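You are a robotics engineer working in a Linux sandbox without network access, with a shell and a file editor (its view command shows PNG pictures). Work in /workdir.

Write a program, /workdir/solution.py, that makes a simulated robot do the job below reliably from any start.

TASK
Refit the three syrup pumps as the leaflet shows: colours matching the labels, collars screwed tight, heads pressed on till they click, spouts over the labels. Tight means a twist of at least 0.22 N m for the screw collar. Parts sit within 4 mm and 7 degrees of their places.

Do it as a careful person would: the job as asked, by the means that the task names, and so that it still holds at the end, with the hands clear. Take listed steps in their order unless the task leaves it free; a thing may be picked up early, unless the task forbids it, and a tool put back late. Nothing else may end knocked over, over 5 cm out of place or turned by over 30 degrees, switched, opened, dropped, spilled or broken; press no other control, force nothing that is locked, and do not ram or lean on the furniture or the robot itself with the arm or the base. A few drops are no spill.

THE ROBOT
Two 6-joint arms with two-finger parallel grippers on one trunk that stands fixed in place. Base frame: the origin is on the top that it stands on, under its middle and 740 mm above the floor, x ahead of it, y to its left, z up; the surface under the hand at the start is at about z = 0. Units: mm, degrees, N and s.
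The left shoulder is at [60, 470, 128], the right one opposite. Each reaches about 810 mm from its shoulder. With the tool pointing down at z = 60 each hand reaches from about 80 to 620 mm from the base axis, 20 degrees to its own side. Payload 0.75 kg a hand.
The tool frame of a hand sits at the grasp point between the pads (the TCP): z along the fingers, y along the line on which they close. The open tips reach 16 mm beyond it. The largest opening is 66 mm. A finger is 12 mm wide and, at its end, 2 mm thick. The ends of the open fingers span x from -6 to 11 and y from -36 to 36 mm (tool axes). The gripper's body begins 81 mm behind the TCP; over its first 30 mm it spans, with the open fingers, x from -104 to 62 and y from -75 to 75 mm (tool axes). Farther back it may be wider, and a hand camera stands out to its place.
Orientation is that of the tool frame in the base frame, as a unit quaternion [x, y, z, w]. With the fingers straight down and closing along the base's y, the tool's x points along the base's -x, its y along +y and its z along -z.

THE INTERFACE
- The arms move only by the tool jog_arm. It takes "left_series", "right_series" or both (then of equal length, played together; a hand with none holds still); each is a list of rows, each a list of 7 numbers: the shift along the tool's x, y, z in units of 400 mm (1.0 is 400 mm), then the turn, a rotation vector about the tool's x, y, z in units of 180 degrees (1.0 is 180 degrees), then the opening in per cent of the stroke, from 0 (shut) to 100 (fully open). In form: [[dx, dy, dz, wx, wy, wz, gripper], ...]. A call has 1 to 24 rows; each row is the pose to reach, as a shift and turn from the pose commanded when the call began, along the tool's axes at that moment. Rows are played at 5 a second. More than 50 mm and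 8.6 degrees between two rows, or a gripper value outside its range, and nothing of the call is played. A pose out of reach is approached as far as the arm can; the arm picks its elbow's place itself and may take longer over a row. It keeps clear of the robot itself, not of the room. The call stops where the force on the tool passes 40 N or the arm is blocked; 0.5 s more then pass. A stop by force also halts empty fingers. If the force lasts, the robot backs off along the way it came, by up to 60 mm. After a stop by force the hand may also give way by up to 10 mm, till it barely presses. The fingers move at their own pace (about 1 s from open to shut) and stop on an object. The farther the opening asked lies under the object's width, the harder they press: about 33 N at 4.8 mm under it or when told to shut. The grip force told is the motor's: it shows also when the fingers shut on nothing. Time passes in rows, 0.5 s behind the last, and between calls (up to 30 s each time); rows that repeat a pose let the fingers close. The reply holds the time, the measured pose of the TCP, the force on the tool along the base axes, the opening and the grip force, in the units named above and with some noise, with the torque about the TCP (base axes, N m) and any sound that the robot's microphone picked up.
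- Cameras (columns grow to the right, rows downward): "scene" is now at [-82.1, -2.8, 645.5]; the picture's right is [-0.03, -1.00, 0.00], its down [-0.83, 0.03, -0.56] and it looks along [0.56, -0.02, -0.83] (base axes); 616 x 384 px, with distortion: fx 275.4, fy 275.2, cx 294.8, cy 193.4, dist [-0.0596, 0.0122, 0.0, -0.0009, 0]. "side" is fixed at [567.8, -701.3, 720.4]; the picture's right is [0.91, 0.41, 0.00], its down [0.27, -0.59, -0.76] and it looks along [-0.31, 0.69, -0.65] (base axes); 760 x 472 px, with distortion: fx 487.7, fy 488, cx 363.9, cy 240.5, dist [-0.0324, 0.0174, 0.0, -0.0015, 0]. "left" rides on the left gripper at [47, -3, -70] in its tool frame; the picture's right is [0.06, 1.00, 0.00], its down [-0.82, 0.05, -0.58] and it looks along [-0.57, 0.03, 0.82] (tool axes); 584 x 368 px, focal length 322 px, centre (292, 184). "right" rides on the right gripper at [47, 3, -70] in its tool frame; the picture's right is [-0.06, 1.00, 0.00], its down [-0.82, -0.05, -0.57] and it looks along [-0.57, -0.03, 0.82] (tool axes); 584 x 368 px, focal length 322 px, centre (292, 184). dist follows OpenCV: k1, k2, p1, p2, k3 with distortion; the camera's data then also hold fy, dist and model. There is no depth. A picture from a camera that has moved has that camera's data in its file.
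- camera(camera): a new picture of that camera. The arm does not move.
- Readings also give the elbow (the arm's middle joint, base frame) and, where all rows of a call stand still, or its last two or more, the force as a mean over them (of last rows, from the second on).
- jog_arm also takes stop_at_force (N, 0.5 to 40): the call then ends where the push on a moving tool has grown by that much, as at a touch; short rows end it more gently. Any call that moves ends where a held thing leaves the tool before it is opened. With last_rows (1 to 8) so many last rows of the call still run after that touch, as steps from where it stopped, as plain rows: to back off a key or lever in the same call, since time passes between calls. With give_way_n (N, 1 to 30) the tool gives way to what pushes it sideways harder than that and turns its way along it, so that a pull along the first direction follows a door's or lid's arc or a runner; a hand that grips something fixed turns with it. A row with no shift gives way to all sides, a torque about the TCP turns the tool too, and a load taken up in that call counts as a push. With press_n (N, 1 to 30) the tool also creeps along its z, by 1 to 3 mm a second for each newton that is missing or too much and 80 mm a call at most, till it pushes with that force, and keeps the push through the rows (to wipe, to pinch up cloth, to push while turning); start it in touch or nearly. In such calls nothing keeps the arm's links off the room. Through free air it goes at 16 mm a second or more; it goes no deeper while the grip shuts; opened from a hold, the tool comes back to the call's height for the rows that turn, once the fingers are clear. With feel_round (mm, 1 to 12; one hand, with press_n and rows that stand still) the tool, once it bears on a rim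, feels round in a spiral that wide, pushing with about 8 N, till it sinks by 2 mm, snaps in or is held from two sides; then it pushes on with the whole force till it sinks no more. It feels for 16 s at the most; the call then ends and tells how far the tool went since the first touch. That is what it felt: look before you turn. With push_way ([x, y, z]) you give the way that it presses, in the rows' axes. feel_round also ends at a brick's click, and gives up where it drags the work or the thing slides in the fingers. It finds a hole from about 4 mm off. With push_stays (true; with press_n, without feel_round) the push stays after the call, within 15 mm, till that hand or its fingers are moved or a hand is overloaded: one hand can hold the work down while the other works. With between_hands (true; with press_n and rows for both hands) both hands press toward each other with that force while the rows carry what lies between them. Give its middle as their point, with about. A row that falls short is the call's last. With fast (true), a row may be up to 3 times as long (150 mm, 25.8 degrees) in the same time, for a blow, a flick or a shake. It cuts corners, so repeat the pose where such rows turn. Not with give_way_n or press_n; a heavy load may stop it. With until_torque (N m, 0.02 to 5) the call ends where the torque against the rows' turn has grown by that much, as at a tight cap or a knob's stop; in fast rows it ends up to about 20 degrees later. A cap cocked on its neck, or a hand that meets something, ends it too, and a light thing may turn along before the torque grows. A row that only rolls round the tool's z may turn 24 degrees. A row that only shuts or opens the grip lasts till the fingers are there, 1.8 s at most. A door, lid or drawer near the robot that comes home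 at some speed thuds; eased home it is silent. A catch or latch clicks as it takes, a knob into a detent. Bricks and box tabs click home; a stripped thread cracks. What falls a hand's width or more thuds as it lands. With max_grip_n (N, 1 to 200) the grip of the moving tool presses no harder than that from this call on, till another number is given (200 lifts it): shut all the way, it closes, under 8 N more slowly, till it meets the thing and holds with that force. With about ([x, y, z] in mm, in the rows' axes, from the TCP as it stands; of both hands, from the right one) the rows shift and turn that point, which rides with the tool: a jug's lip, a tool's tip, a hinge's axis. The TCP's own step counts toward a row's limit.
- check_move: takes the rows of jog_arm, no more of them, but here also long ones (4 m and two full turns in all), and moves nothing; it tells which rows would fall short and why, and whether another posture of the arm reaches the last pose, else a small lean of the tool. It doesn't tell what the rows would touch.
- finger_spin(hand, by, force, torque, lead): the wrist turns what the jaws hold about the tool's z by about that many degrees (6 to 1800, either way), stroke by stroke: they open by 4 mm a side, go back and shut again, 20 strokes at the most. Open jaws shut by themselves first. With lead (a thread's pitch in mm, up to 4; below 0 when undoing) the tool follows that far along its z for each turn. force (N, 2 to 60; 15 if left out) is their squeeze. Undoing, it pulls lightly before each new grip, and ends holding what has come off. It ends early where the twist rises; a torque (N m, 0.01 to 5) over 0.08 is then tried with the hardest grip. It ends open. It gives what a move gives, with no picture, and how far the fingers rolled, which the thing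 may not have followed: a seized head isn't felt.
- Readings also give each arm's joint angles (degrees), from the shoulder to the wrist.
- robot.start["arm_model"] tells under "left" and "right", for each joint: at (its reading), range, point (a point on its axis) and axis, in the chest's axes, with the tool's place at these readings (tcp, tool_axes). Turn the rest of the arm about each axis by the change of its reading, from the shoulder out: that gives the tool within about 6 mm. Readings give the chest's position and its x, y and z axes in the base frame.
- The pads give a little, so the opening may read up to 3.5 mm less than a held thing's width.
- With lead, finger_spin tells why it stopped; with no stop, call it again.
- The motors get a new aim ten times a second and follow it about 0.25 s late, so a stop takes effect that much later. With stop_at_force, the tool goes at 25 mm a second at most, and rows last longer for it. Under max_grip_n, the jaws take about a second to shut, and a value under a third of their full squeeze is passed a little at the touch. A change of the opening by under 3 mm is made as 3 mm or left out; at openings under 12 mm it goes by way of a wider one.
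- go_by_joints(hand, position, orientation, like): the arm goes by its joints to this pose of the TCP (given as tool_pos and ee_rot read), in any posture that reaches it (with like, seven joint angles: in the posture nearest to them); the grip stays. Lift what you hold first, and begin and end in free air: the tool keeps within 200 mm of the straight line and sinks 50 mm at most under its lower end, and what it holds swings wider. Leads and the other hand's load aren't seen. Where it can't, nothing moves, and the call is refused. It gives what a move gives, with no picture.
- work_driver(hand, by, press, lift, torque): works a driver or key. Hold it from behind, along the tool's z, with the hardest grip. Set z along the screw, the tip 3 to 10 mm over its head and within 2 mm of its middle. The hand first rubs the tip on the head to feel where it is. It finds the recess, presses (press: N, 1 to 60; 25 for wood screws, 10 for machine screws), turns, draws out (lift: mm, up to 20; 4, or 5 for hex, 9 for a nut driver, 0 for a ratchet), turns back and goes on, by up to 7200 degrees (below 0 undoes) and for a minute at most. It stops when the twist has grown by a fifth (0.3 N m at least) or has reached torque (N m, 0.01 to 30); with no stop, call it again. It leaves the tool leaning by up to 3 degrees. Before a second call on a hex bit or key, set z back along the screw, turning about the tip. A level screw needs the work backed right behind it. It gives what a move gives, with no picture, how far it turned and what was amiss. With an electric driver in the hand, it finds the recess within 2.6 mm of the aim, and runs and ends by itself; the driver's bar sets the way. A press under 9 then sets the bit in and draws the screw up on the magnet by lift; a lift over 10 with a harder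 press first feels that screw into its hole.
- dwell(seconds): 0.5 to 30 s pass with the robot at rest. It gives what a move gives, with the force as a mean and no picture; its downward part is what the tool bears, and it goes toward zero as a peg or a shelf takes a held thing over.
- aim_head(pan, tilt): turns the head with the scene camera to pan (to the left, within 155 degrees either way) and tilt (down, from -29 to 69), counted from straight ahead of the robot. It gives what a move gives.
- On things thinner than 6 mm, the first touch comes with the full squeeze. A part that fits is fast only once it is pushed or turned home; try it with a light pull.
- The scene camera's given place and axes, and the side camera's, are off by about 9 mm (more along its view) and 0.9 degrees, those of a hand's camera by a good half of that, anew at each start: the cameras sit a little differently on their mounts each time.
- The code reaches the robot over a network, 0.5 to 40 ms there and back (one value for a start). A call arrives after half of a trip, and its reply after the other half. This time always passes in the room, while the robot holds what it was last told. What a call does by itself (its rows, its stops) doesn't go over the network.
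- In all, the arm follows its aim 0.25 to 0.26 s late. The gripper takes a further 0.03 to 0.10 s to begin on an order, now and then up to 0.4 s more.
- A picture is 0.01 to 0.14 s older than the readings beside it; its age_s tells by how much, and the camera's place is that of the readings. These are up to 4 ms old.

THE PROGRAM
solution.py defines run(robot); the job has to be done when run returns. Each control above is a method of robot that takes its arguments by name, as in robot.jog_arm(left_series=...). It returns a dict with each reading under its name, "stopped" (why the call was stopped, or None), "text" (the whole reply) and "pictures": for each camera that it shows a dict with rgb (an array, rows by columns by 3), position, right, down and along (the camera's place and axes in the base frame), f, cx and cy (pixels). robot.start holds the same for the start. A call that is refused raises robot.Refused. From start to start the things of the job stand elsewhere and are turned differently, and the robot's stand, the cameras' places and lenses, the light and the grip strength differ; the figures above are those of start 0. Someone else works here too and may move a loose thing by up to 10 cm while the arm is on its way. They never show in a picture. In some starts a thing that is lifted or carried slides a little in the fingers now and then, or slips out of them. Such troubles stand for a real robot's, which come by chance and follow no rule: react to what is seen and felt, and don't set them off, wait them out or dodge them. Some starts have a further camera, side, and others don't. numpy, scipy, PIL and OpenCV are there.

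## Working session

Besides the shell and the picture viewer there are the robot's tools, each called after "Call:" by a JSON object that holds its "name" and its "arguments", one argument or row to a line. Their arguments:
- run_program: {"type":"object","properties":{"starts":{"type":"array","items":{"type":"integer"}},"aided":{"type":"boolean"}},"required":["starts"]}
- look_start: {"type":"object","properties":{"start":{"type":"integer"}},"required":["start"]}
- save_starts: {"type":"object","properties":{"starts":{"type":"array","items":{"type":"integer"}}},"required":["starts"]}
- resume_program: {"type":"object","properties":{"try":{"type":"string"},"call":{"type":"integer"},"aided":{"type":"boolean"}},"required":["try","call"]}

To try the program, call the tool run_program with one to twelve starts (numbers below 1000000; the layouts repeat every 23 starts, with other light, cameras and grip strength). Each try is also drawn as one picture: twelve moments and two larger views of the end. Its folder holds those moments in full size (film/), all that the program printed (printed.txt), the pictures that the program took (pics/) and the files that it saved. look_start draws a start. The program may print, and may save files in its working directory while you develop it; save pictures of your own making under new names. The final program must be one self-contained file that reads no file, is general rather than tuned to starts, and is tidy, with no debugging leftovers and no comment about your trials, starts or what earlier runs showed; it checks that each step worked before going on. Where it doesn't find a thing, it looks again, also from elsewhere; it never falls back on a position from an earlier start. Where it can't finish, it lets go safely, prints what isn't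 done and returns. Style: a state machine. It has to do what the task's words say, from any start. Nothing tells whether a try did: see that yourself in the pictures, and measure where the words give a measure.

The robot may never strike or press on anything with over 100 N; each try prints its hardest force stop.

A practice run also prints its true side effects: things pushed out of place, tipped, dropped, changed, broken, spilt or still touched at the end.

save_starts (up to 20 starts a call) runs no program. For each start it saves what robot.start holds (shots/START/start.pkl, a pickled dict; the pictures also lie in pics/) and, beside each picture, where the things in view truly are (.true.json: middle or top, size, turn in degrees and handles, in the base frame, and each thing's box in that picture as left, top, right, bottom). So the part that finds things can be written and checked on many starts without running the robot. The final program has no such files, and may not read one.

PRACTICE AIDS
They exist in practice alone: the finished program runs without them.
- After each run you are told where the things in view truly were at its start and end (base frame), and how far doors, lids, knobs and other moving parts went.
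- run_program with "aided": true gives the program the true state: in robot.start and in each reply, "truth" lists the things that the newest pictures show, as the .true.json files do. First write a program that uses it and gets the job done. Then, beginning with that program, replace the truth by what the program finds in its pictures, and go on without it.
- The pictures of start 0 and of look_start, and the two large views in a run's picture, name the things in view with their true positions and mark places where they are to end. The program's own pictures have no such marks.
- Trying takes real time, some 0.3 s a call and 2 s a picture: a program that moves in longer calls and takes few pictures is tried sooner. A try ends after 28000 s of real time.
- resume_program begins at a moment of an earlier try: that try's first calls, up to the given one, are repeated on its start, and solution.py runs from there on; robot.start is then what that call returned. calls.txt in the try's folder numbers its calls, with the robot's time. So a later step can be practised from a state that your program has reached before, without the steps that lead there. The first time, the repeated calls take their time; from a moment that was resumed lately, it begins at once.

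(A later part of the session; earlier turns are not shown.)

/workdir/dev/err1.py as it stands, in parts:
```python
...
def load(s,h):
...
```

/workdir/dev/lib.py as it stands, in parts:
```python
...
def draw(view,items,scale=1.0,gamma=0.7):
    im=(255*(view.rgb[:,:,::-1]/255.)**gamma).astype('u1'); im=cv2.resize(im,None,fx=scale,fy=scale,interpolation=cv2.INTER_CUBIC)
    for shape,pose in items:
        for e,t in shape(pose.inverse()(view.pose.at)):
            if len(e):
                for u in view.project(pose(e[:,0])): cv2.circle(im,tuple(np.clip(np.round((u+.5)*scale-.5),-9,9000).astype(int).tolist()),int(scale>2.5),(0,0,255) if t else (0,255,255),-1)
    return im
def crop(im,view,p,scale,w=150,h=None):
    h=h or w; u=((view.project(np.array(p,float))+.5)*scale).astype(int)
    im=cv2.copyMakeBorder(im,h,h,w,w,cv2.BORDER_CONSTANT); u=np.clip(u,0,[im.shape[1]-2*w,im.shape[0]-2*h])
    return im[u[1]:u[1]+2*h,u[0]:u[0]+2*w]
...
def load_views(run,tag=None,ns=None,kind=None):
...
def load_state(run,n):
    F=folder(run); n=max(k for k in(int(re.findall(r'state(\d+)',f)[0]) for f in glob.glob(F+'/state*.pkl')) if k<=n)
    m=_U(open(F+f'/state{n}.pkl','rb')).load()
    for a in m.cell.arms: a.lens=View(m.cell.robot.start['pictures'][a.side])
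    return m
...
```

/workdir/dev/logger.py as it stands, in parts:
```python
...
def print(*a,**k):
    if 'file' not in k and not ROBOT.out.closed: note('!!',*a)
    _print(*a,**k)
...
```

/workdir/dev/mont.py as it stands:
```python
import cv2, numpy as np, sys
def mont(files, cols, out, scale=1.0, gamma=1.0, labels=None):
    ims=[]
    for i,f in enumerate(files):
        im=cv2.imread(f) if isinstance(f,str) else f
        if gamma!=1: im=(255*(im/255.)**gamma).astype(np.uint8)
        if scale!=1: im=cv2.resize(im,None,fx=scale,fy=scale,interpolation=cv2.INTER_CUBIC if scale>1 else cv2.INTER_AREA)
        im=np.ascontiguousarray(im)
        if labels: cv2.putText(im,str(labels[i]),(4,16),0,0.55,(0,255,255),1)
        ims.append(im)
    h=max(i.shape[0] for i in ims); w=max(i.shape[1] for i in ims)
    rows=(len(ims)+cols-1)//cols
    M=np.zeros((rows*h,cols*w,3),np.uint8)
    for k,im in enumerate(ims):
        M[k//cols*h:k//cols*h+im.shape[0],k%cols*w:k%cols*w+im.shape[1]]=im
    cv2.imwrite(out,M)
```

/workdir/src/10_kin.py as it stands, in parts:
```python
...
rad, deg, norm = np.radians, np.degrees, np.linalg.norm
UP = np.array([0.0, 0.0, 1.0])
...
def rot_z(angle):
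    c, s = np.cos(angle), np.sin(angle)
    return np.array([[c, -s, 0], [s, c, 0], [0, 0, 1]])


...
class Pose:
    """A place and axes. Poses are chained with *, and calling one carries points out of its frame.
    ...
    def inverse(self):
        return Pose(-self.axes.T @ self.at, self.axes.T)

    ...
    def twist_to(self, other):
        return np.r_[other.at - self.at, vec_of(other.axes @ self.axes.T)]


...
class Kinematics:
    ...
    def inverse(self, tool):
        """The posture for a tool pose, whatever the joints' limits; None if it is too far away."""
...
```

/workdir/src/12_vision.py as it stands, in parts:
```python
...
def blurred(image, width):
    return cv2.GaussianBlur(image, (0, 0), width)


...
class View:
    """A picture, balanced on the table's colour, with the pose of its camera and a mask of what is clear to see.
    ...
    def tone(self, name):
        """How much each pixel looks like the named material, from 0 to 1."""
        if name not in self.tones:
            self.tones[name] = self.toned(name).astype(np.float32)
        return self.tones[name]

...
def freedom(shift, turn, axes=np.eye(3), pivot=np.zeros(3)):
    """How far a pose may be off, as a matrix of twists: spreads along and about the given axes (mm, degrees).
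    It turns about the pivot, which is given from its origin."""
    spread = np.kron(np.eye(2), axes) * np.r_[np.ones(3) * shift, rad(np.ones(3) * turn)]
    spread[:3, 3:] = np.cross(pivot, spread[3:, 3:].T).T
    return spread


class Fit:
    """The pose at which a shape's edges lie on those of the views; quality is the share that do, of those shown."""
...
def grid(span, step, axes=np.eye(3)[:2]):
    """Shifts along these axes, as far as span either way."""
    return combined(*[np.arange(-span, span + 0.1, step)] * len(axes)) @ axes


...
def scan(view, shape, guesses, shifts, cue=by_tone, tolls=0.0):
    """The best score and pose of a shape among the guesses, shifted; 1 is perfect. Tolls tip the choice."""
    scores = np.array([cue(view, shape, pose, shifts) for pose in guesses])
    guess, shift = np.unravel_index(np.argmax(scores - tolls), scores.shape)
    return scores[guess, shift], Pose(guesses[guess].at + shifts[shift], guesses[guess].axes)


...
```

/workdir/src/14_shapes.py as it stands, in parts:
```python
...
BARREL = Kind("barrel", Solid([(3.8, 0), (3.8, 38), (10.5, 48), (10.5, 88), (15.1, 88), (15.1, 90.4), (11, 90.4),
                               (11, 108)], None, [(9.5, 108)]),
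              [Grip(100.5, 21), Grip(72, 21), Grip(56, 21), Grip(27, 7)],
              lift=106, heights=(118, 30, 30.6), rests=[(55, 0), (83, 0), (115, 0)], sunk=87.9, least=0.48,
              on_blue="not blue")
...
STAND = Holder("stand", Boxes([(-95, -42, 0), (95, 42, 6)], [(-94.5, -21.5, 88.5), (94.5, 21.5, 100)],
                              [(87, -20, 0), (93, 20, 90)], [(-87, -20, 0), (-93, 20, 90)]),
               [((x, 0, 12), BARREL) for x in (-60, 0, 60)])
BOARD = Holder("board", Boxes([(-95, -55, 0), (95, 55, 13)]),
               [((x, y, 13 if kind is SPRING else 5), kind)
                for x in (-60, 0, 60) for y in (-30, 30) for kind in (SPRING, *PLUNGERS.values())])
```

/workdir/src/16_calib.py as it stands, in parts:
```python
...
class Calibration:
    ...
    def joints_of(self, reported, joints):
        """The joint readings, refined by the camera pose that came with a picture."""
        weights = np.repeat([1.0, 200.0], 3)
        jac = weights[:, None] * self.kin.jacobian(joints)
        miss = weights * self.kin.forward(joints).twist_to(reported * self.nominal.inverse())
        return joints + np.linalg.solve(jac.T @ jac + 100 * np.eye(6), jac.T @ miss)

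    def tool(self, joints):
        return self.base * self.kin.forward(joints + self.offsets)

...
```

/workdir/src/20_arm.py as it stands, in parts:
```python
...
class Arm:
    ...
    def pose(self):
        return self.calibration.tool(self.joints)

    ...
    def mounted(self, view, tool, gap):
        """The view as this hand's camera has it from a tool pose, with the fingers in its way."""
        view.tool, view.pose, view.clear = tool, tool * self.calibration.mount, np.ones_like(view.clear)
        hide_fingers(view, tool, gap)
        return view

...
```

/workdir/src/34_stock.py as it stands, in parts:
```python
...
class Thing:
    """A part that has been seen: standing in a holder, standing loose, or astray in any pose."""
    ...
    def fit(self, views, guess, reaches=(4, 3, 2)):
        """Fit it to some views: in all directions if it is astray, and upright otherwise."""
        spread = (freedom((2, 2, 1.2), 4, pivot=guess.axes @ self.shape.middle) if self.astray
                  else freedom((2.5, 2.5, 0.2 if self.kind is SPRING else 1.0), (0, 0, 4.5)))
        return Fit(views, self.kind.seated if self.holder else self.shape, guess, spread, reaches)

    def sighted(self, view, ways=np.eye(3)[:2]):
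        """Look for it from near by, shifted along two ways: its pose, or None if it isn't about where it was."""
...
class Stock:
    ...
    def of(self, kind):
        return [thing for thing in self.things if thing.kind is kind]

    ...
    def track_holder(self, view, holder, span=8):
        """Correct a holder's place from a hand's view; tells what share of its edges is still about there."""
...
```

```bash
cd /workdir; grep -n -B8 -A3 "!!" runs/031_start94/notes.txt | cut -c1-200 | head -120
```

```text
122-148 station 133 0.98 [ 0.4  0.2 -0.   0.   0.   0.1]
123-148 mouth seen 0.76 19.52
124-148 coils 0.76
125-148 sits [0. 0. 0. 0. 0. 0.]
126-148 == choose spring green
127-148 plan spring green [244.3 301.1  13. ] 0.01 left [ 0.  0. 32.] [ 0.  0. -1.] None
128-148 == approach
129-150 holder board 10 0.23 [-0.9 -1.9  0. ]
130:150 !! approach: the board isn't where it was
131-150 == recover
132-152 == choose spring green
133-152 == search
--
145-156 see stand 0.45 0.81 [395.  190.4   0.6] -58.11
146-156 see board 0.95 0.95 [214.4 296.3  -0. ] -81.72
147-156 slots []
148-156 slots [('spring', 0.54), ('pink plunger', 1.0), ('spring', 0.66), ('spring', 0.67), ('orange plunger', 0.9), ('pink plunger', 0.41), ('spring', 0.64), ('spring', 0.43), ('green plunger', 0.93)
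149-156 == choose spring green
150-156 plan spring green [244.1 301.6  13. ] 0.01 left [ 0.  0. 32.] [ 0.  0. -1.] None
151-156 == approach
152-158 holder board 8 0.18 [0.2 2.  0. ]
153:158 !! approach: the board isn't where it was
154-158 == recover
155-160 == choose spring green
156-160 == search
--
168-164 see stand 0.47 0.82 [394.6 190.4   0.3] -58.14
169-164 see board 0.96 0.96 [214.2 296.4  -0. ] -81.76
170-164 slots []
171-164 slots [('spring', 0.55), ('pink plunger', 1.0), ('spring', 0.67), ('spring', 0.59), ('orange plunger', 0.95), ('pink plunger', 0.45), ('spring', 0.59), ('spring', 0.45), ('green plunger', 0.88
172-164 == choose spring green
173-164 plan spring green [243.9 301.7  13. ] 0.01 left [ 0.  0. 32.] [ 0.  0. -1.] None
174-164 == approach
175-166 holder board 9 0.20 [-0.5  1.9 -0. ]
176:166 !! approach: the board isn't where it was
177-166 == recover
178-168 == choose spring green
179-168 == search
--
191-172 see stand 0.45 0.81 [395.1 190.3   0.6] -58.08
192-172 see board 0.98 0.95 [214.4 296.1   0.1] -81.62
193-172 slots []
194-172 slots [('spring', 0.54), ('pink plunger', 1.0), ('spring', 0.71), ('spring', 0.51), ('orange plunger', 0.93), ('spring', 0.63), ('spring', 0.41), ('green plunger', 0.77)]
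195-172 == choose spring green
196-172 plan spring green [244.1 301.5  13. ] 0.01 left [ 0.  0. 32.] [ 0.  0. -1.] None
197-172 == approach
198-174 holder board 11 0.24 [-0.2 -0.  -0. ]
199:174 !! approach: the board isn't where it was
200-174 == recover
201-176 == choose spring green
202-176 == search
--
214-180 see stand 0.42 0.27 [393.5 229.4   0. ] -10.61
215-180 see board 0.97 0.99 [214.4 296.3  -0. ] -81.75
216-180 slots []
217-180 slots [('spring', 0.46), ('pink plunger', 0.98), ('spring', 0.74), ('spring', 0.57), ('orange plunger', 0.98), ('pink plunger', 0.44), ('spring', 0.63), ('spring', 0.46), ('green plunger', 0.9
218-180 == choose spring green
219-180 plan spring green [233.5 358.   13. ] 0.01 left [ 0.  0. 32.] [ 0.  0. -1.] None
220-180 == approach
221-182 holder board 8 0.21 [-0.4 -0.4 -0. ]
222:182 !! approach: the board isn't where it was
223-182 == recover
224-184 == choose spring green
225-184 == search
--
326-260 station 110 0.88 [-0.   0.2 -0.2  0.   0.   0.2]
327-260 mouth seen 0.65 20.61
328-260 on pump 0.71
329-260 sits [ 1. -1. -3.  0.  0.  0.]
330-260 == choose pink plunger pink
331-260 plan pink plunger pink [174.8 354.3   5. ] 7.42 left [ 0.  0. 43.] [ 0.1 -0.3 -0.9] None
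332-260 == approach
333-262 holder board 2 0.05 [-0.   0.1  0. ]
334:262 !! approach: the board isn't where it was
335-262 == recover
336-264 == choose pink plunger pink
337-264 == search
--
572-512 == release
573-514 == check
574-516 station 123 0.85 [-0.2 -0.2 -0.3  0.   0.  -0. ]
575-516 spout 0.76
576-516 head 0.66
577-516 sits [-0.9  0.1  1.3 -0.4  0.3  0.9]
578-516 == choose
579-516 == finish
580:519 !! All three pumps are refitted.
581:519 !! calls 519 real 675 cpu 53
```

```bash
cd /workdir/dev; cat > x1.py <<'EOF'
from lib import *
vs=load_views('031_start94',ns=[150,182,262])
ims=[]
P=Pose([214.3,296.3,0],rot_z(rad(-81.7)))
for v in vs:
    ims.append(draw(v,[(BOARD.shape,P)],1))
    ims.append(cv2.cvtColor((255*v.tone('blue')*(0.3+.7*v.clear)).astype('u1'),cv2.COLOR_GRAY2BGR))
    print(v.n, np.median(v.light), v.rgb.reshape(-1,3).mean(0))
mont(ims,2,'m1.png')
EOF
python3 x1.py
```

```text
150 0.29272878 [49.48 43.74 39.03]
182 0.4202473 [52.12 45.38 40.49]
262 0.19519582 [45.48 39.6  35.98]
```

View /workdir/dev/m1.png

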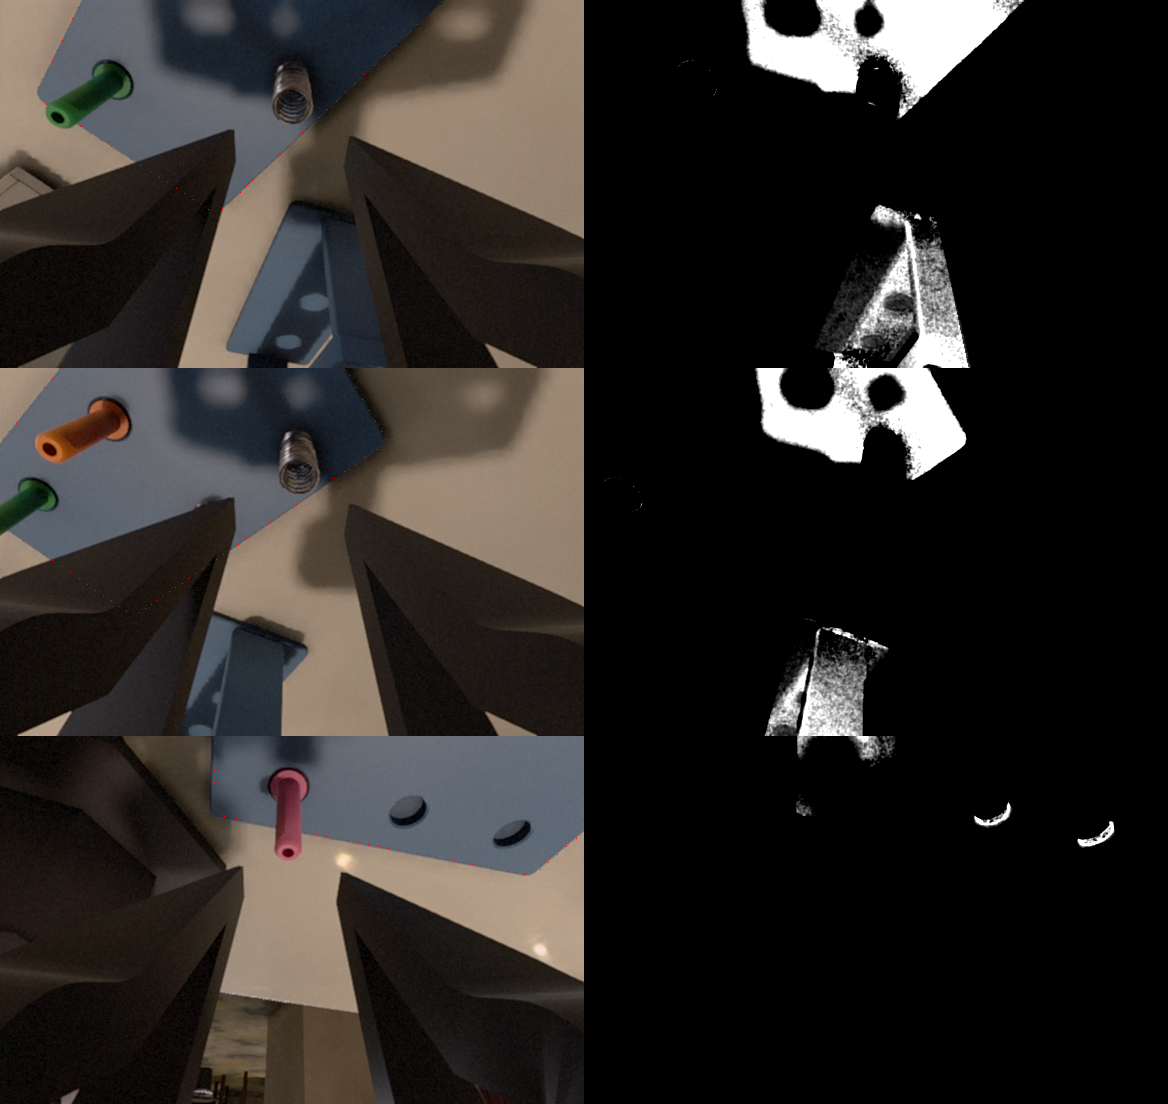

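```bash
cd /workdir/dev; cat > x2.py <<'EOF'
from lib import *
from multiprocessing import Pool
def whites(f):
    rgb=cv2.imread(f)[:,:,::-1]
    image = blurred(rgb.astype(np.float32), 0.7)
    some = image[::4, ::4].reshape(-1, 3) + 1
    level = some.mean(1)
    pale = (np.ptp(some, axis=1) < 0.4 * level) & (level > np.median(level)) & (some.max(1) < 245)
    pale = some[pale] if pale.sum() > 50 else some
    out=[]
    def w(p): return np.r_[np.median(p / p.mean(1, keepdims=True), 0), np.median(p.mean(1))]
    out.append(w(pale))
    warm=(pale[:,0]-pale[:,2])/pale.mean(1)
    for q,d in((.8,.25),(.9,.3),(.8,.2)):
        out.append(w(pale[warm>np.quantile(warm,q)-d]))
    return out
def one(F):
    R={}
    for side in('left','right','scene'):
        fs=sorted(glob.glob(F+f'/pics/*_{side}.png'))
        R[side]=(fs,np.array([whites(f) for f in fs]))
    return F,R
if __name__=='__main__':
    Fs=sorted(sum([glob.glob(f'/workdir/runs/{r}_*') for r in('027','028','029','030','031')],[]))
    D=dict(Pool(os.cpu_count()).map(one,Fs)); pickle.dump(D,open('white.pkl','wb'))
EOF
nproc; time python3 x2.py; cat > x3.py <<'EOF'
import pickle,numpy as np
np.set_printoptions(precision=2,suppress=True,linewidth=200)
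D=pickle.load(open('white.pkl','rb'))
dev=[];names=[];lev=[];meds=[]
for F,R in D.items():
    for side,(fs,W) in R.items():
        warm=W[:,:,0]-W[:,:,2]; med=np.median(warm[:,0]); dev.append(warm-med); names+=fs; lev.append(W[:,:,3]/W[:,:1,3]); meds.append(med)
dev=np.vstack(dev); lev=np.vstack(lev)
print(len(dev),'camera medians',np.quantile(meds,[0,.1,.5,.9,1]))
for k in range(dev.shape[1]): print(k,np.quantile(dev[:,k],[0,.001,.01,.05,.5,.95,.99,.999,1]),(dev[:,k]<-.15).sum(),(dev[:,k]<-.25).sum(),(dev[:,k]>.15).sum(),'level',np.quantile(lev[:,k],[0,.001,.01,.5,.99,.999,1]))
for i in np.argsort(dev[:,0])[:40]: print(names[i][14:],dev[i],lev[i])
print()
for i in np.argsort(-dev[:,1])[:10]: print(names[i][14:],dev[i],lev[i])
EOF
python3 x3.py
```

```text
2
6113 camera medians [-0.02  0.14  0.19  0.24  0.37]
0 [-0.56 -0.51 -0.02 -0.01  0.    0.02  0.05  0.15  0.17] 18 18 6 level [1. 1. 1. 1. 1. 1. 1.]
1 [-0.54 -0.05 -0.02 -0.01  0.    0.02  0.05  0.15  0.17] 1 1 6 level [0.53 0.95 1.   1.   1.19 1.53 1.71]
2 [-0.07 -0.05 -0.02 -0.01  0.    0.02  0.05  0.15  0.17] 0 0 6 level [0.54 0.93 1.   1.   1.2  1.55 1.78]
3 [-0.52 -0.05 -0.02 -0.01  0.    0.02  0.06  0.17  0.2 ] 1 1 16 level [0.54 0.7  0.99 1.   1.21 1.56 1.74]
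031_start94/pics/219_left.png [-0.56 -0.54  0.02 -0.52] [1.   1.01 1.48 1.02]
030_start94/pics/301_left.png [-0.56  0.02  0.02  0.02] [1.   1.53 1.53 1.54]
030_start94/pics/229_left.png [-0.55  0.02  0.02  0.02] [1.   1.52 1.52 1.53]
030_start94/pics/246_left.png [-0.54  0.02  0.02  0.02] [1.   1.59 1.59 1.59]
031_start94/pics/295_left.png [-0.54  0.01  0.01  0.02] [1.   1.52 1.52 1.52]
031_start94/pics/217_left.png [-0.52  0.02  0.02  0.02] [1.   1.45 1.45 1.45]
031_start94/pics/209_left.png [-0.51  0.02  0.02  0.02] [1.   1.45 1.45 1.45]
030_start94/pics/219_left.png [-0.5   0.02  0.02  0.02] [1.   1.55 1.55 1.56]
031_start94/pics/201_left.png [-0.5   0.02  0.02  0.02] [1.   1.56 1.56 1.56]
030_start94/pics/187_left.png [-0.5   0.02  0.02  0.02] [1.   1.53 1.52 1.53]
031_start94/pics/176_left.png [-0.5   0.02  0.02  0.02] [1.   1.53 1.52 1.53]
031_start94/pics/193_left.png [-0.49  0.02  0.02  0.02] [1.   1.53 1.53 1.54]
031_start94/pics/184_left.png [-0.49  0.02  0.02  0.02] [1.   1.52 1.51 1.52]
030_start94/pics/227_left.png [-0.49  0.02  0.02  0.02] [1.   1.51 1.51 1.52]
030_start94/pics/211_left.png [-0.48  0.02  0.02  0.02] [1.   1.47 1.47 1.48]
030_start94/pics/195_left.png [-0.47  0.02  0.02  0.02] [1.   1.49 1.49 1.49]
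030_start94/pics/203_left.png [-0.47  0.02  0.02  0.02] [1.  1.5 1.5 1.5]
031_start94/pics/237_left.png [-0.42  0.02  0.02  0.02] [1.   1.71 1.71 1.71]
029_start82/pics/064_right.png [-0.07 -0.06 -0.07 -0.05] [1.   0.98 0.99 0.99]
027_start56/pics/255_left.png [-0.07 -0.01 -0.01 -0.01] [1.   1.48 1.47 1.48]
031_start94/pics/380_left.png [-0.07 -0.06 -0.06 -0.06] [1.   1.13 1.13 1.13]
031_start94/pics/166_left.png [-0.07 -0.02 -0.02 -0.02] [1.   1.09 1.09 1.09]
030_start94/pics/275_left.png [-0.07 -0.02 -0.02 -0.02] [1.   1.07 1.07 1.07]
031_start94/pics/268_left.png [-0.07 -0.01 -0.01 -0.01] [1.   1.07 1.07 1.07]
030_start94/pics/395_left.png [-0.06 -0.02 -0.02 -0.02] [1.   1.06 1.06 1.06]
029_start78/pics/203_left.png [-0.06 -0.01 -0.01 -0.  ] [1.   0.85 0.83 0.89]
031_start94/pics/095_left.png [-0.06 -0.01 -0.01 -0.01] [1.   1.05 1.04 1.05]
030_start94/pics/177_left.png [-0.06 -0.05 -0.05 -0.05] [1.   1.02 1.02 1.02]
031_start94/pics/027_left.png [-0.06 -0.06 -0.06 -0.05] [1. 1. 1. 1.]
030_start94/pics/028_left.png [-0.05 -0.05 -0.05 -0.05] [1. 1. 1. 1.]
028_start69/pics/435_right.png [-0.05 -0.05 -0.05 -0.05] [1. 1. 1. 1.]
031_start94/pics/284_left.png [-0.05 -0.05 -0.05 -0.05] [1. 1. 1. 1.]
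028_start69/pics/030_left.png [-0.05 -0.04 -0.04 -0.04] [1.   1.02 1.02 1.02]
028_start69/pics/027_left.png [-0.05 -0.04 -0.04 -0.04] [1.   1.01 1.01 1.01]
028_start69/pics/433_right.png [-0.05 -0.05 -0.05 -0.05] [1. 1. 1. 1.]
031_start94/pics/046_right.png [-0.04 -0.04 -0.04 -0.04] [1. 1. 1. 1.]
030_start94/pics/454_left.png [-0.04 -0.03 -0.03 -0.03] [1.   1.01 1.01 1.01]
030_start94/pics/047_right.png [-0.04 -0.04 -0.04 -0.04] [1. 1. 1. 1.]
030_start97/pics/027_left.png [-0.04 -0.03 -0.03 -0.02] [1.   1.01 1.01 1.01]
031_start94/pics/030_left.png [-0.03 -0.03 -0.03 -0.03] [1. 1. 1. 1.]

027_start55/pics/288_right.png [0.17 0.17 0.17 0.17] [1.   0.99 0.98 0.99]
027_start55/pics/286_right.png [0.17 0.17 0.17 0.17] [1.   0.99 0.99 1.  ]
029_start79/pics/303_right.png [0.17 0.17 0.17 0.18] [1.   0.99 0.99 0.97]
029_start79/pics/301_right.png [0.16 0.17 0.16 0.18] [1.   0.99 0.99 0.96]
027_start60/pics/388_left.png [0.16 0.16 0.16 0.16] [1. 1. 1. 1.]
030_start98/pics/506_right.png [0.15 0.15 0.15 0.15] [1. 1. 1. 1.]
031_start98/pics/283_left.png [0.15 0.15 0.15 0.15] [1. 1. 1. 1.]
031_start98/pics/287_right.png [0.14 0.15 0.14 0.15] [1.   1.   1.   1.01]
031_start98/pics/285_right.png [0.14 0.15 0.14 0.15] [1. 1. 1. 1.]
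027_start55/pics/284_left.png [0.14 0.14 0.14 0.15] [1.   1.   1.   0.99]
real	0m48.888s
user	1m16.027s
sys	0m11.650s
```

```bash
cd /workdir/dev; cat mont.py; for r in 91 94 98; do ls ../runs/030_start$r/pics/*.png | xargs -n1 basename | sed -n '33,75p' | tr '\n' ' '; echo; done; cat > x4.py <<'EOF'
from lib import *
run,a,b=sys.argv[1],int(sys.argv[2]),int(sys.argv[3])
fs=[f for f in sorted(glob.glob(f'/workdir/runs/{run}/pics/*.png')) if a<=int(os.path.basename(f)[:3])<=b]
ims=[]
for f in fs:
    im=cv2.resize(cv2.imread(f),(350,220),interpolation=cv2.INTER_AREA); im=(255*(im/255.)**.6).astype('u1'); cv2.putText(im,os.path.basename(f)[:-4],(3,14),0,.5,(0,0,255)); ims.append(im)
mont(ims,5,sys.argv[4] if len(sys.argv)>4 else 'm1.png')
EOF
python3 x4.py 030_start91 85 190
```

```text
import cv2, numpy as np, sys
def mont(files, cols, out, scale=1.0, gamma=1.0, labels=None):
    ims=[]
    for i,f in enumerate(files):
        im=cv2.imread(f) if isinstance(f,str) else f
        if gamma!=1: im=(255*(im/255.)**gamma).astype(np.uint8)
        if scale!=1: im=cv2.resize(im,None,fx=scale,fy=scale,interpolation=cv2.INTER_CUBIC if scale>1 else cv2.INTER_AREA)
        im=np.ascontiguousarray(im)
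        if labels: cv2.putText(im,str(labels[i]),(4,16),0,0.55,(0,255,255),1)
        ims.append(im)
    h=max(i.shape[0] for i in ims); w=max(i.shape[1] for i in ims)
    rows=(len(ims)+cols-1)//cols
    M=np.zeros((rows*h,cols*w,3),np.uint8)
    for k,im in enumerate(ims):
        M[k//cols*h:k//cols*h+im.shape[0],k%cols*w:k%cols*w+im.shape[1]]=im
    cv2.imwrite(out,M)
075_right.png 079_scene.png 080_scene.png 082_right.png 085_right.png 091_right.png 093_right.png 099_right.png 105_right.png 116_right.png 118_right.png 123_scene.png 125_right.png 128_right.png 132_right.png 134_right.png 140_right.png 143_right.png 152_right.png 155_scene.png 157_right.png 159_right.png 161_right.png 168_right.png 171_right.png 182_right.png 184_right.png 186_right.png 191_right.png 201_right.png 203_right.png 206_right.png 211_right.png 219_right.png 222_scene.png 224_right.png 226_right.png 228_right.png 234_right.png 242_right.png 247_left.png 250_right.png 252_right.png 
076_right.png 079_scene.png 080_scene.png 082_left.png 085_left.png 089_left.png 092_left.png 098_left.png 101_left.png 110_left.png 112_left.png 115_left.png 120_left.png 124_left.png 135_left.png 138_scene.png 140_left.png 142_left.png 145_left.png 150_left.png 154_left.png 162_left.png 165_scene.png 167_left.png 169_left.png 171_left.png 177_left.png 185_left.png 187_left.png 191_scene.png 193_left.png 195_left.png 199_scene.png 201_left.png 203_left.png 207_scene.png 209_left.png 211_left.png 215_scene.png 217_left.png 219_left.png 223_scene.png 225_left.png 
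074_right.png 078_scene.png 079_scene.png 081_left.png 084_left.png 086_left.png 092_left.png 096_left.png 105_left.png 108_left.png 112_left.png 115_left.png 120_left.png 124_left.png 133_left.png 136_scene.png 138_left.png 140_left.png 142_left.png 148_left.png 152_left.png 161_left.png 164_scene.png 166_left.png 168_left.png 170_left.png 176_left.png 185_left.png 187_left.png 189_left.png 195_left.png 203_left.png 206_left.png 208_left.png 213_left.png 222_left.png 227_right.png 231_left.png 233_left.png 239_left.png 246_left.png 249_left.png 251_left.png 
```

View /workdir/dev/m1.png

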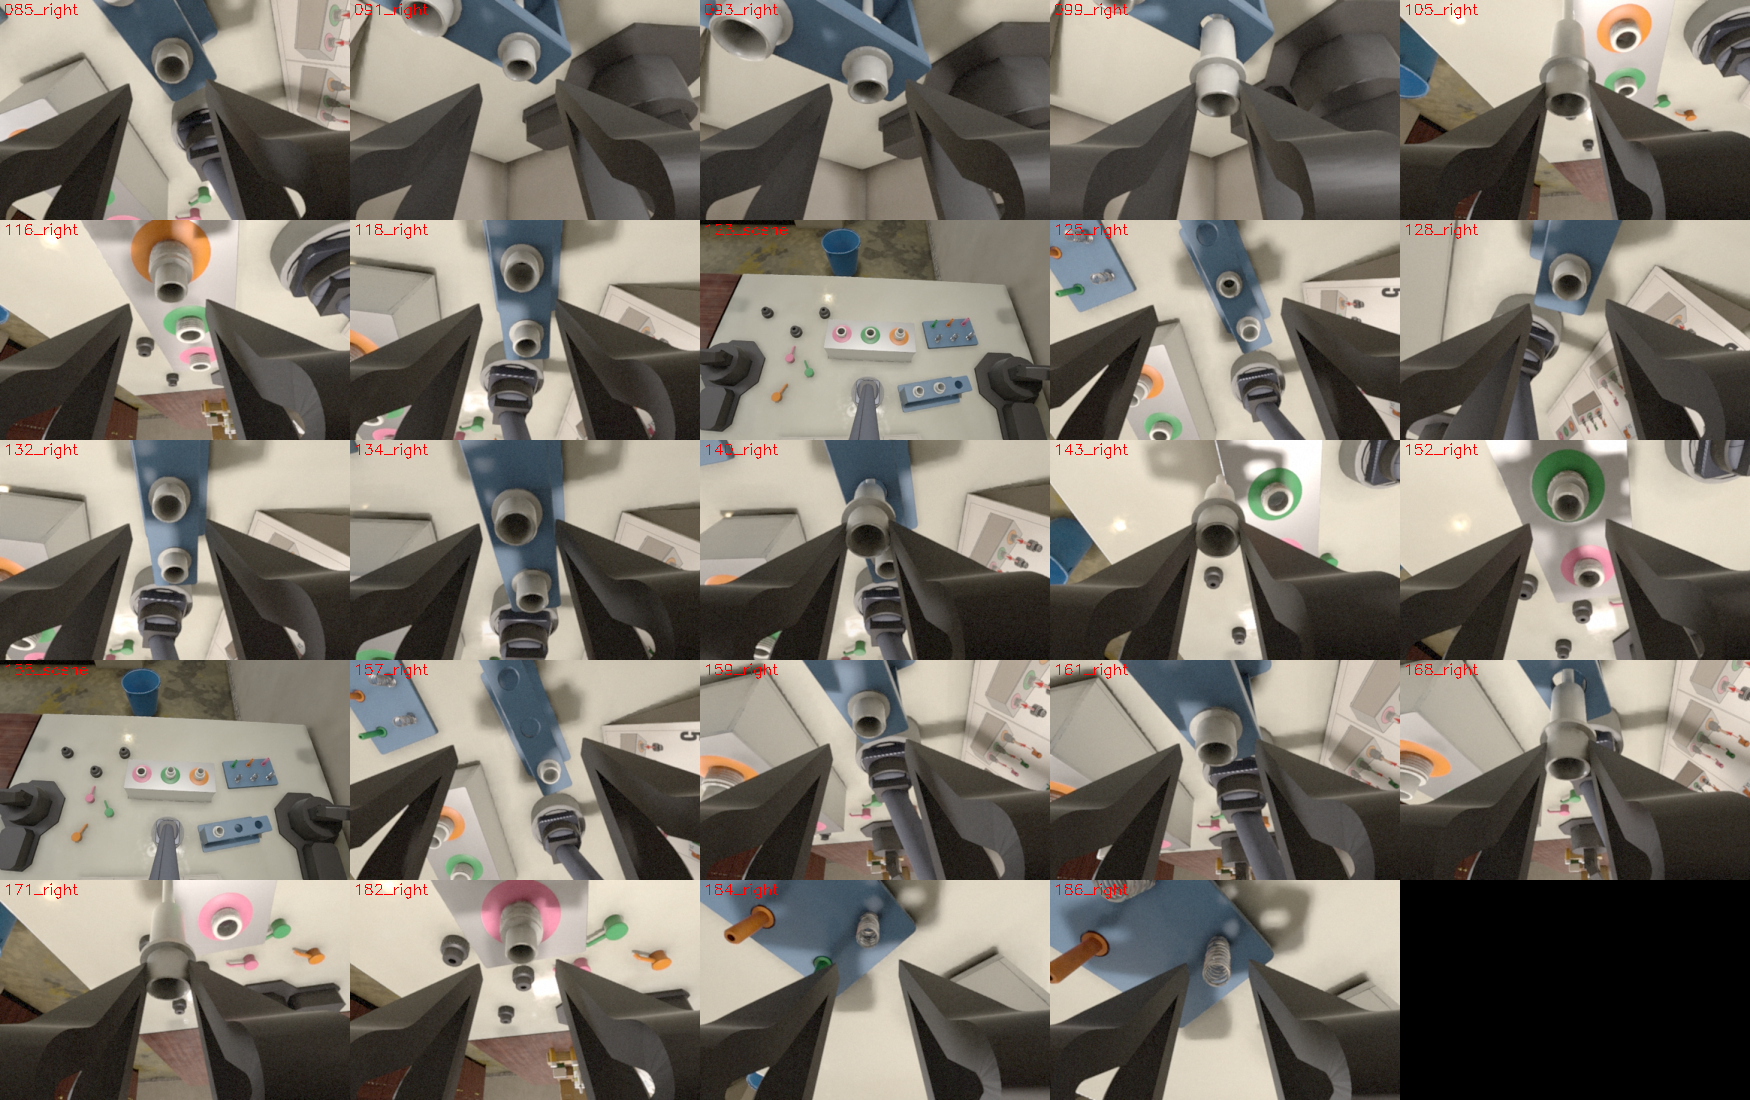

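```bash
cd /workdir/dev; cat ../runs/030_start91/pics/085_right.json | head -40; grep -n "sighted\|holder\|plan\|slots" ../runs/031_start91/notes.txt | head -20 | cut -c1-170; diff <(grep -vE '^ *(note|enter)\(.*\)$' ../runs/031_start91/solution.py | head -2435) ../runs/030_start91/solution.py
```

```text
{"position": [-18.8, -174.8, 239.9], "right": [-0.9363, 0.3508, -0.0153], "down": [0.2727, 0.7538, 0.5979], "along": [0.2213, 0.5557, -0.8014], "f": 322.5, "cx": 292.0, "cy": 184.0, "age_s": 0.116}20:68 slots [('barrel', 0.82), ('barrel', 0.77), ('barrel', 0.83)]
21:68 slots [('spring', 0.55), ('green plunger', 0.93), ('spring', 0.5)]
23:68 plan barrel orange [  -2.9 -132.8   12. ] 1.93 right [  0.    0.  100.5] [-0.  0. -1.] None
25:70 holder stand 34 0.69 [-0.8 -0.1  0.2]
26:70 sighted 0.92 0.59 [-0.3 -0.8  1.1  0.   0.  -6.5]
30:78 holder stand 27 0.64 [ 0.3  0.4 -0. ]
45:89 plan barrel green [  22.  -251.2   12. ] 8.64 right [  0.    0.  100.5] [ 0.2  0.3 -0.9] None
47:91 holder stand 27 0.66 [ 0.7  0.9 -0.2]
48:91 sighted 0.81 0.82 [-0.6  1.1  1.   0.   0.   0.1]
52:98 holder stand 13 0.62 [-0.9 -2.4 -0.1]
67:109 plan barrel pink [   9.6 -192.5   12. ] 8.02 right [  0.    0.  100.5] [-0.1 -0.3 -0.9] None
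69:111 holder stand 49 0.89 [-0.4 -3.2 -0. ]
70:111 sighted 0.75 0.68 [ 0.6 -1.6  1.3  0.   0.   0.7]
74:118 holder stand 35 0.88 [0.2 0.4 0.1]
89:130 plan spring orange [ 196.1 -243.3   13. ] 0.02 right [ 0.  0. 32.] [-0.  0. -1.] None
91:132 holder board 35 0.78 [-1.7  0.4 -0.3]
92:132 sighted 0.66 0.75 [-2.2 -0.1  0.   0.   0.  -0. ]
111:146 plan spring green [ 202.3 -302.9   13. ] 0.02 right [ 0.  0. 32.] [-0.  0. -1.] None
113:148 holder board 50 0.82 [-0.6 -0.4 -0.4]
114:148 sighted 0.71 0.69 [-1.1 -0.1  0.   0.   0.  -0.2]
```

```bash
cd /workdir/dev; cat >> lib.py <<'EOF'
def clean_view(m,run,n,gap):
    """a picture of a run without log, with the calibration of machine m"""
    f=glob.glob(f'/workdir/runs/{run}/pics/{n:03d}_*.png')[0]; d=json.load(open(f[:-4]+'.json')); d['rgb']=cv2.imread(f)[:,:,::-1]
    if 'scene' in f:
        v=View(d); v.pose=v.pose*m.cell.head_mount; return v
    arm=m.cell.arms['right' in f]; v=View(d,arm); c=arm.calibration
    q=arm.kin.inverse(v.reported*c.nominal.inverse())
    return arm.mounted(v,c.tool(c.joints_of(v.reported,q)),gap)
EOF
cat > x5.py <<'EOF'
from lib import *
import lib
ims=[]
for st,n0,first_,ns in((91,68,82,(85,118,128,91)),(94,70,82,(112,)),(98,70,81,(108,))):
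    m=load_state(f'031_start{st}',n0+10); run=f'030_start{st}'
    for n in ns:
        v=clean_view(m,run,n,39)
        things=m.stock.of(BARREL); print(st,n,len(things))
        m.stock.track_holder(v,STAND)
        things=[Thing(BARREL,m.stock.holders[STAND]*Pose(p),STAND) for p,_ in STAND.slots]
        t=min(things,key=lambda t:norm(t.pose(100*UP)-v.tool([3,0,56])))
        print(' off',v.tool.inverse()(t.pose(100.5*UP)))
        p=t.sighted(v); print(p is not None)
        ims.append(draw(v,[(t.shape,t.pose),(STAND.shape,m.stock.holders[STAND])],1))
mont(ims,3,'m1.png')
EOF
python3 x5.py
```

```text
91 85 3
holder stand 36 0.72 [-0.85 -0.05  0.13]
 off [ 1.53  2.02 56.23]
sighted 0.87 0.44 [ 0.23  0.43  0.44  0.    0.   -4.8 ]
True
91 118 3
holder stand 57 0.95 [ 0.67 -5.41  0.51]
 off [10.62  2.66 55.27]
sighted 0.85 0.44 [ 0.28  0.5   0.77  0.    0.   -6.66]
True
91 128 3
holder stand 34 0.94 [-0.39  0.73  0.03]
 off [ 3.44  0.27 55.22]
sighted 0.89 0.62 [ 0.37 -0.91  2.49  0.    0.    3.56]
True
91 91 3
holder stand 29 0.72 [ 0.54  5.03 -0.14]
 off [ 3.11 -0.02 55.27]
sighted 0.79 0.62 [0.51 0.2  1.52 0.   0.   4.38]
True
94 112 3
holder stand 44 0.96 [ 0.79 -1.12  0.22]
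 off [ 2.19 -0.34 52.94]
sighted 0.79 0.33 [ 0.18 -0.37  1.51  0.    0.   -7.3 ]
False
98 108 3
holder stand 28 0.93 [-0.82  1.15  0.04]
 off [ 9.08 -3.76 56.47]
sighted 0.76 0.36 [ 0.26 -0.08  1.46  0.    0.    7.02]
True
```

```bash
cd /workdir/dev; cat > x6.py <<'EOF'
from lib import *
ims=[]
for st,n0,first_,ns in((91,68,82,(85,118,128,91)),(94,70,82,(112,)),(98,70,81,(108,))):
    m=load_state(f'031_start{st}',n0+10); run=f'030_start{st}'
    for n in ns:
        v=clean_view(m,run,n,39)
        m.stock.track_holder(v,STAND)
        things=[Thing(BARREL,m.stock.holders[STAND]*Pose(p),STAND) for p,_ in STAND.slots]
        t=min(things,key=lambda t:norm(t.pose(100*UP)-v.tool([3,0,56])))
        shifts=grid(15,1.5); s,p=scan([v],t.shape,[t.pose],shifts,likeness)
        f=t.fit([v],p)
        f2=t.fit([v],f.pose)
        f3=Fit([v],BARREL.seated,p,freedom((2.5,2.5,1),0),(4,3,2))
        f4=Fit([v],BARREL.seated,p,freedom((2.5,2.5,1),(3,3,0),pivot=95*UP),(4,3,2))
        print(st,n,s,f.quality,f2.quality,f3.quality,f4.quality,p.twist_to(f4.pose)*[1,1,1,57,57,57])
        ims.append(crop(draw(v,[(BARREL.seated,f.pose)],5),v,f.pose(98*UP),5,260))
mont(ims,3,'m1.png')
EOF
python3 x6.py
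```

```text
holder stand 36 0.72 [-0.85 -0.05  0.13]
91 85 0.8688692495471654 0.43783783783783786 0.7119565217391305 0.6864864864864865 0.6270270270270271 [-2.97 -2.37  2.03 -1.22  1.77 -0.  ]
holder stand 57 0.95 [ 0.67 -5.41  0.51]
91 118 0.8458263850813914 0.43783783783783786 0.7189189189189189 0.7189189189189189 0.7914438502673797 [-0.06  2.87  4.16  2.16  0.25  0.  ]
holder stand 34 0.94 [-0.39  0.73  0.03]
91 128 0.8897640106247036 0.6208791208791209 0.6502732240437158 0.6153846153846154 0.6467391304347826 [ 2.82 -4.48  2.87 -2.17 -1.49  0.  ]
holder stand 29 0.72 [ 0.54  5.03 -0.14]
91 91 0.7939801977383132 0.6153846153846154 0.6648351648351648 0.6208791208791209 0.6538461538461539 [ 2.1   3.54  2.01  1.78 -0.77 -0.  ]
holder stand 44 0.96 [ 0.79 -1.12  0.22]
94 112 0.7855441775123335 0.3333333333333333 0.6043956043956044 0.5901639344262295 0.6666666666666666 [ 2.94 -3.22  3.84 -2.02 -2.04 -0.  ]
holder stand 28 0.93 [-0.82  1.15  0.04]
98 108 0.7631478894877382 0.3621621621621622 0.657608695652174 0.6467391304347826 0.6141304347826086 [-1.03  4.54  2.88  2.51  0.53  0.  ]
```

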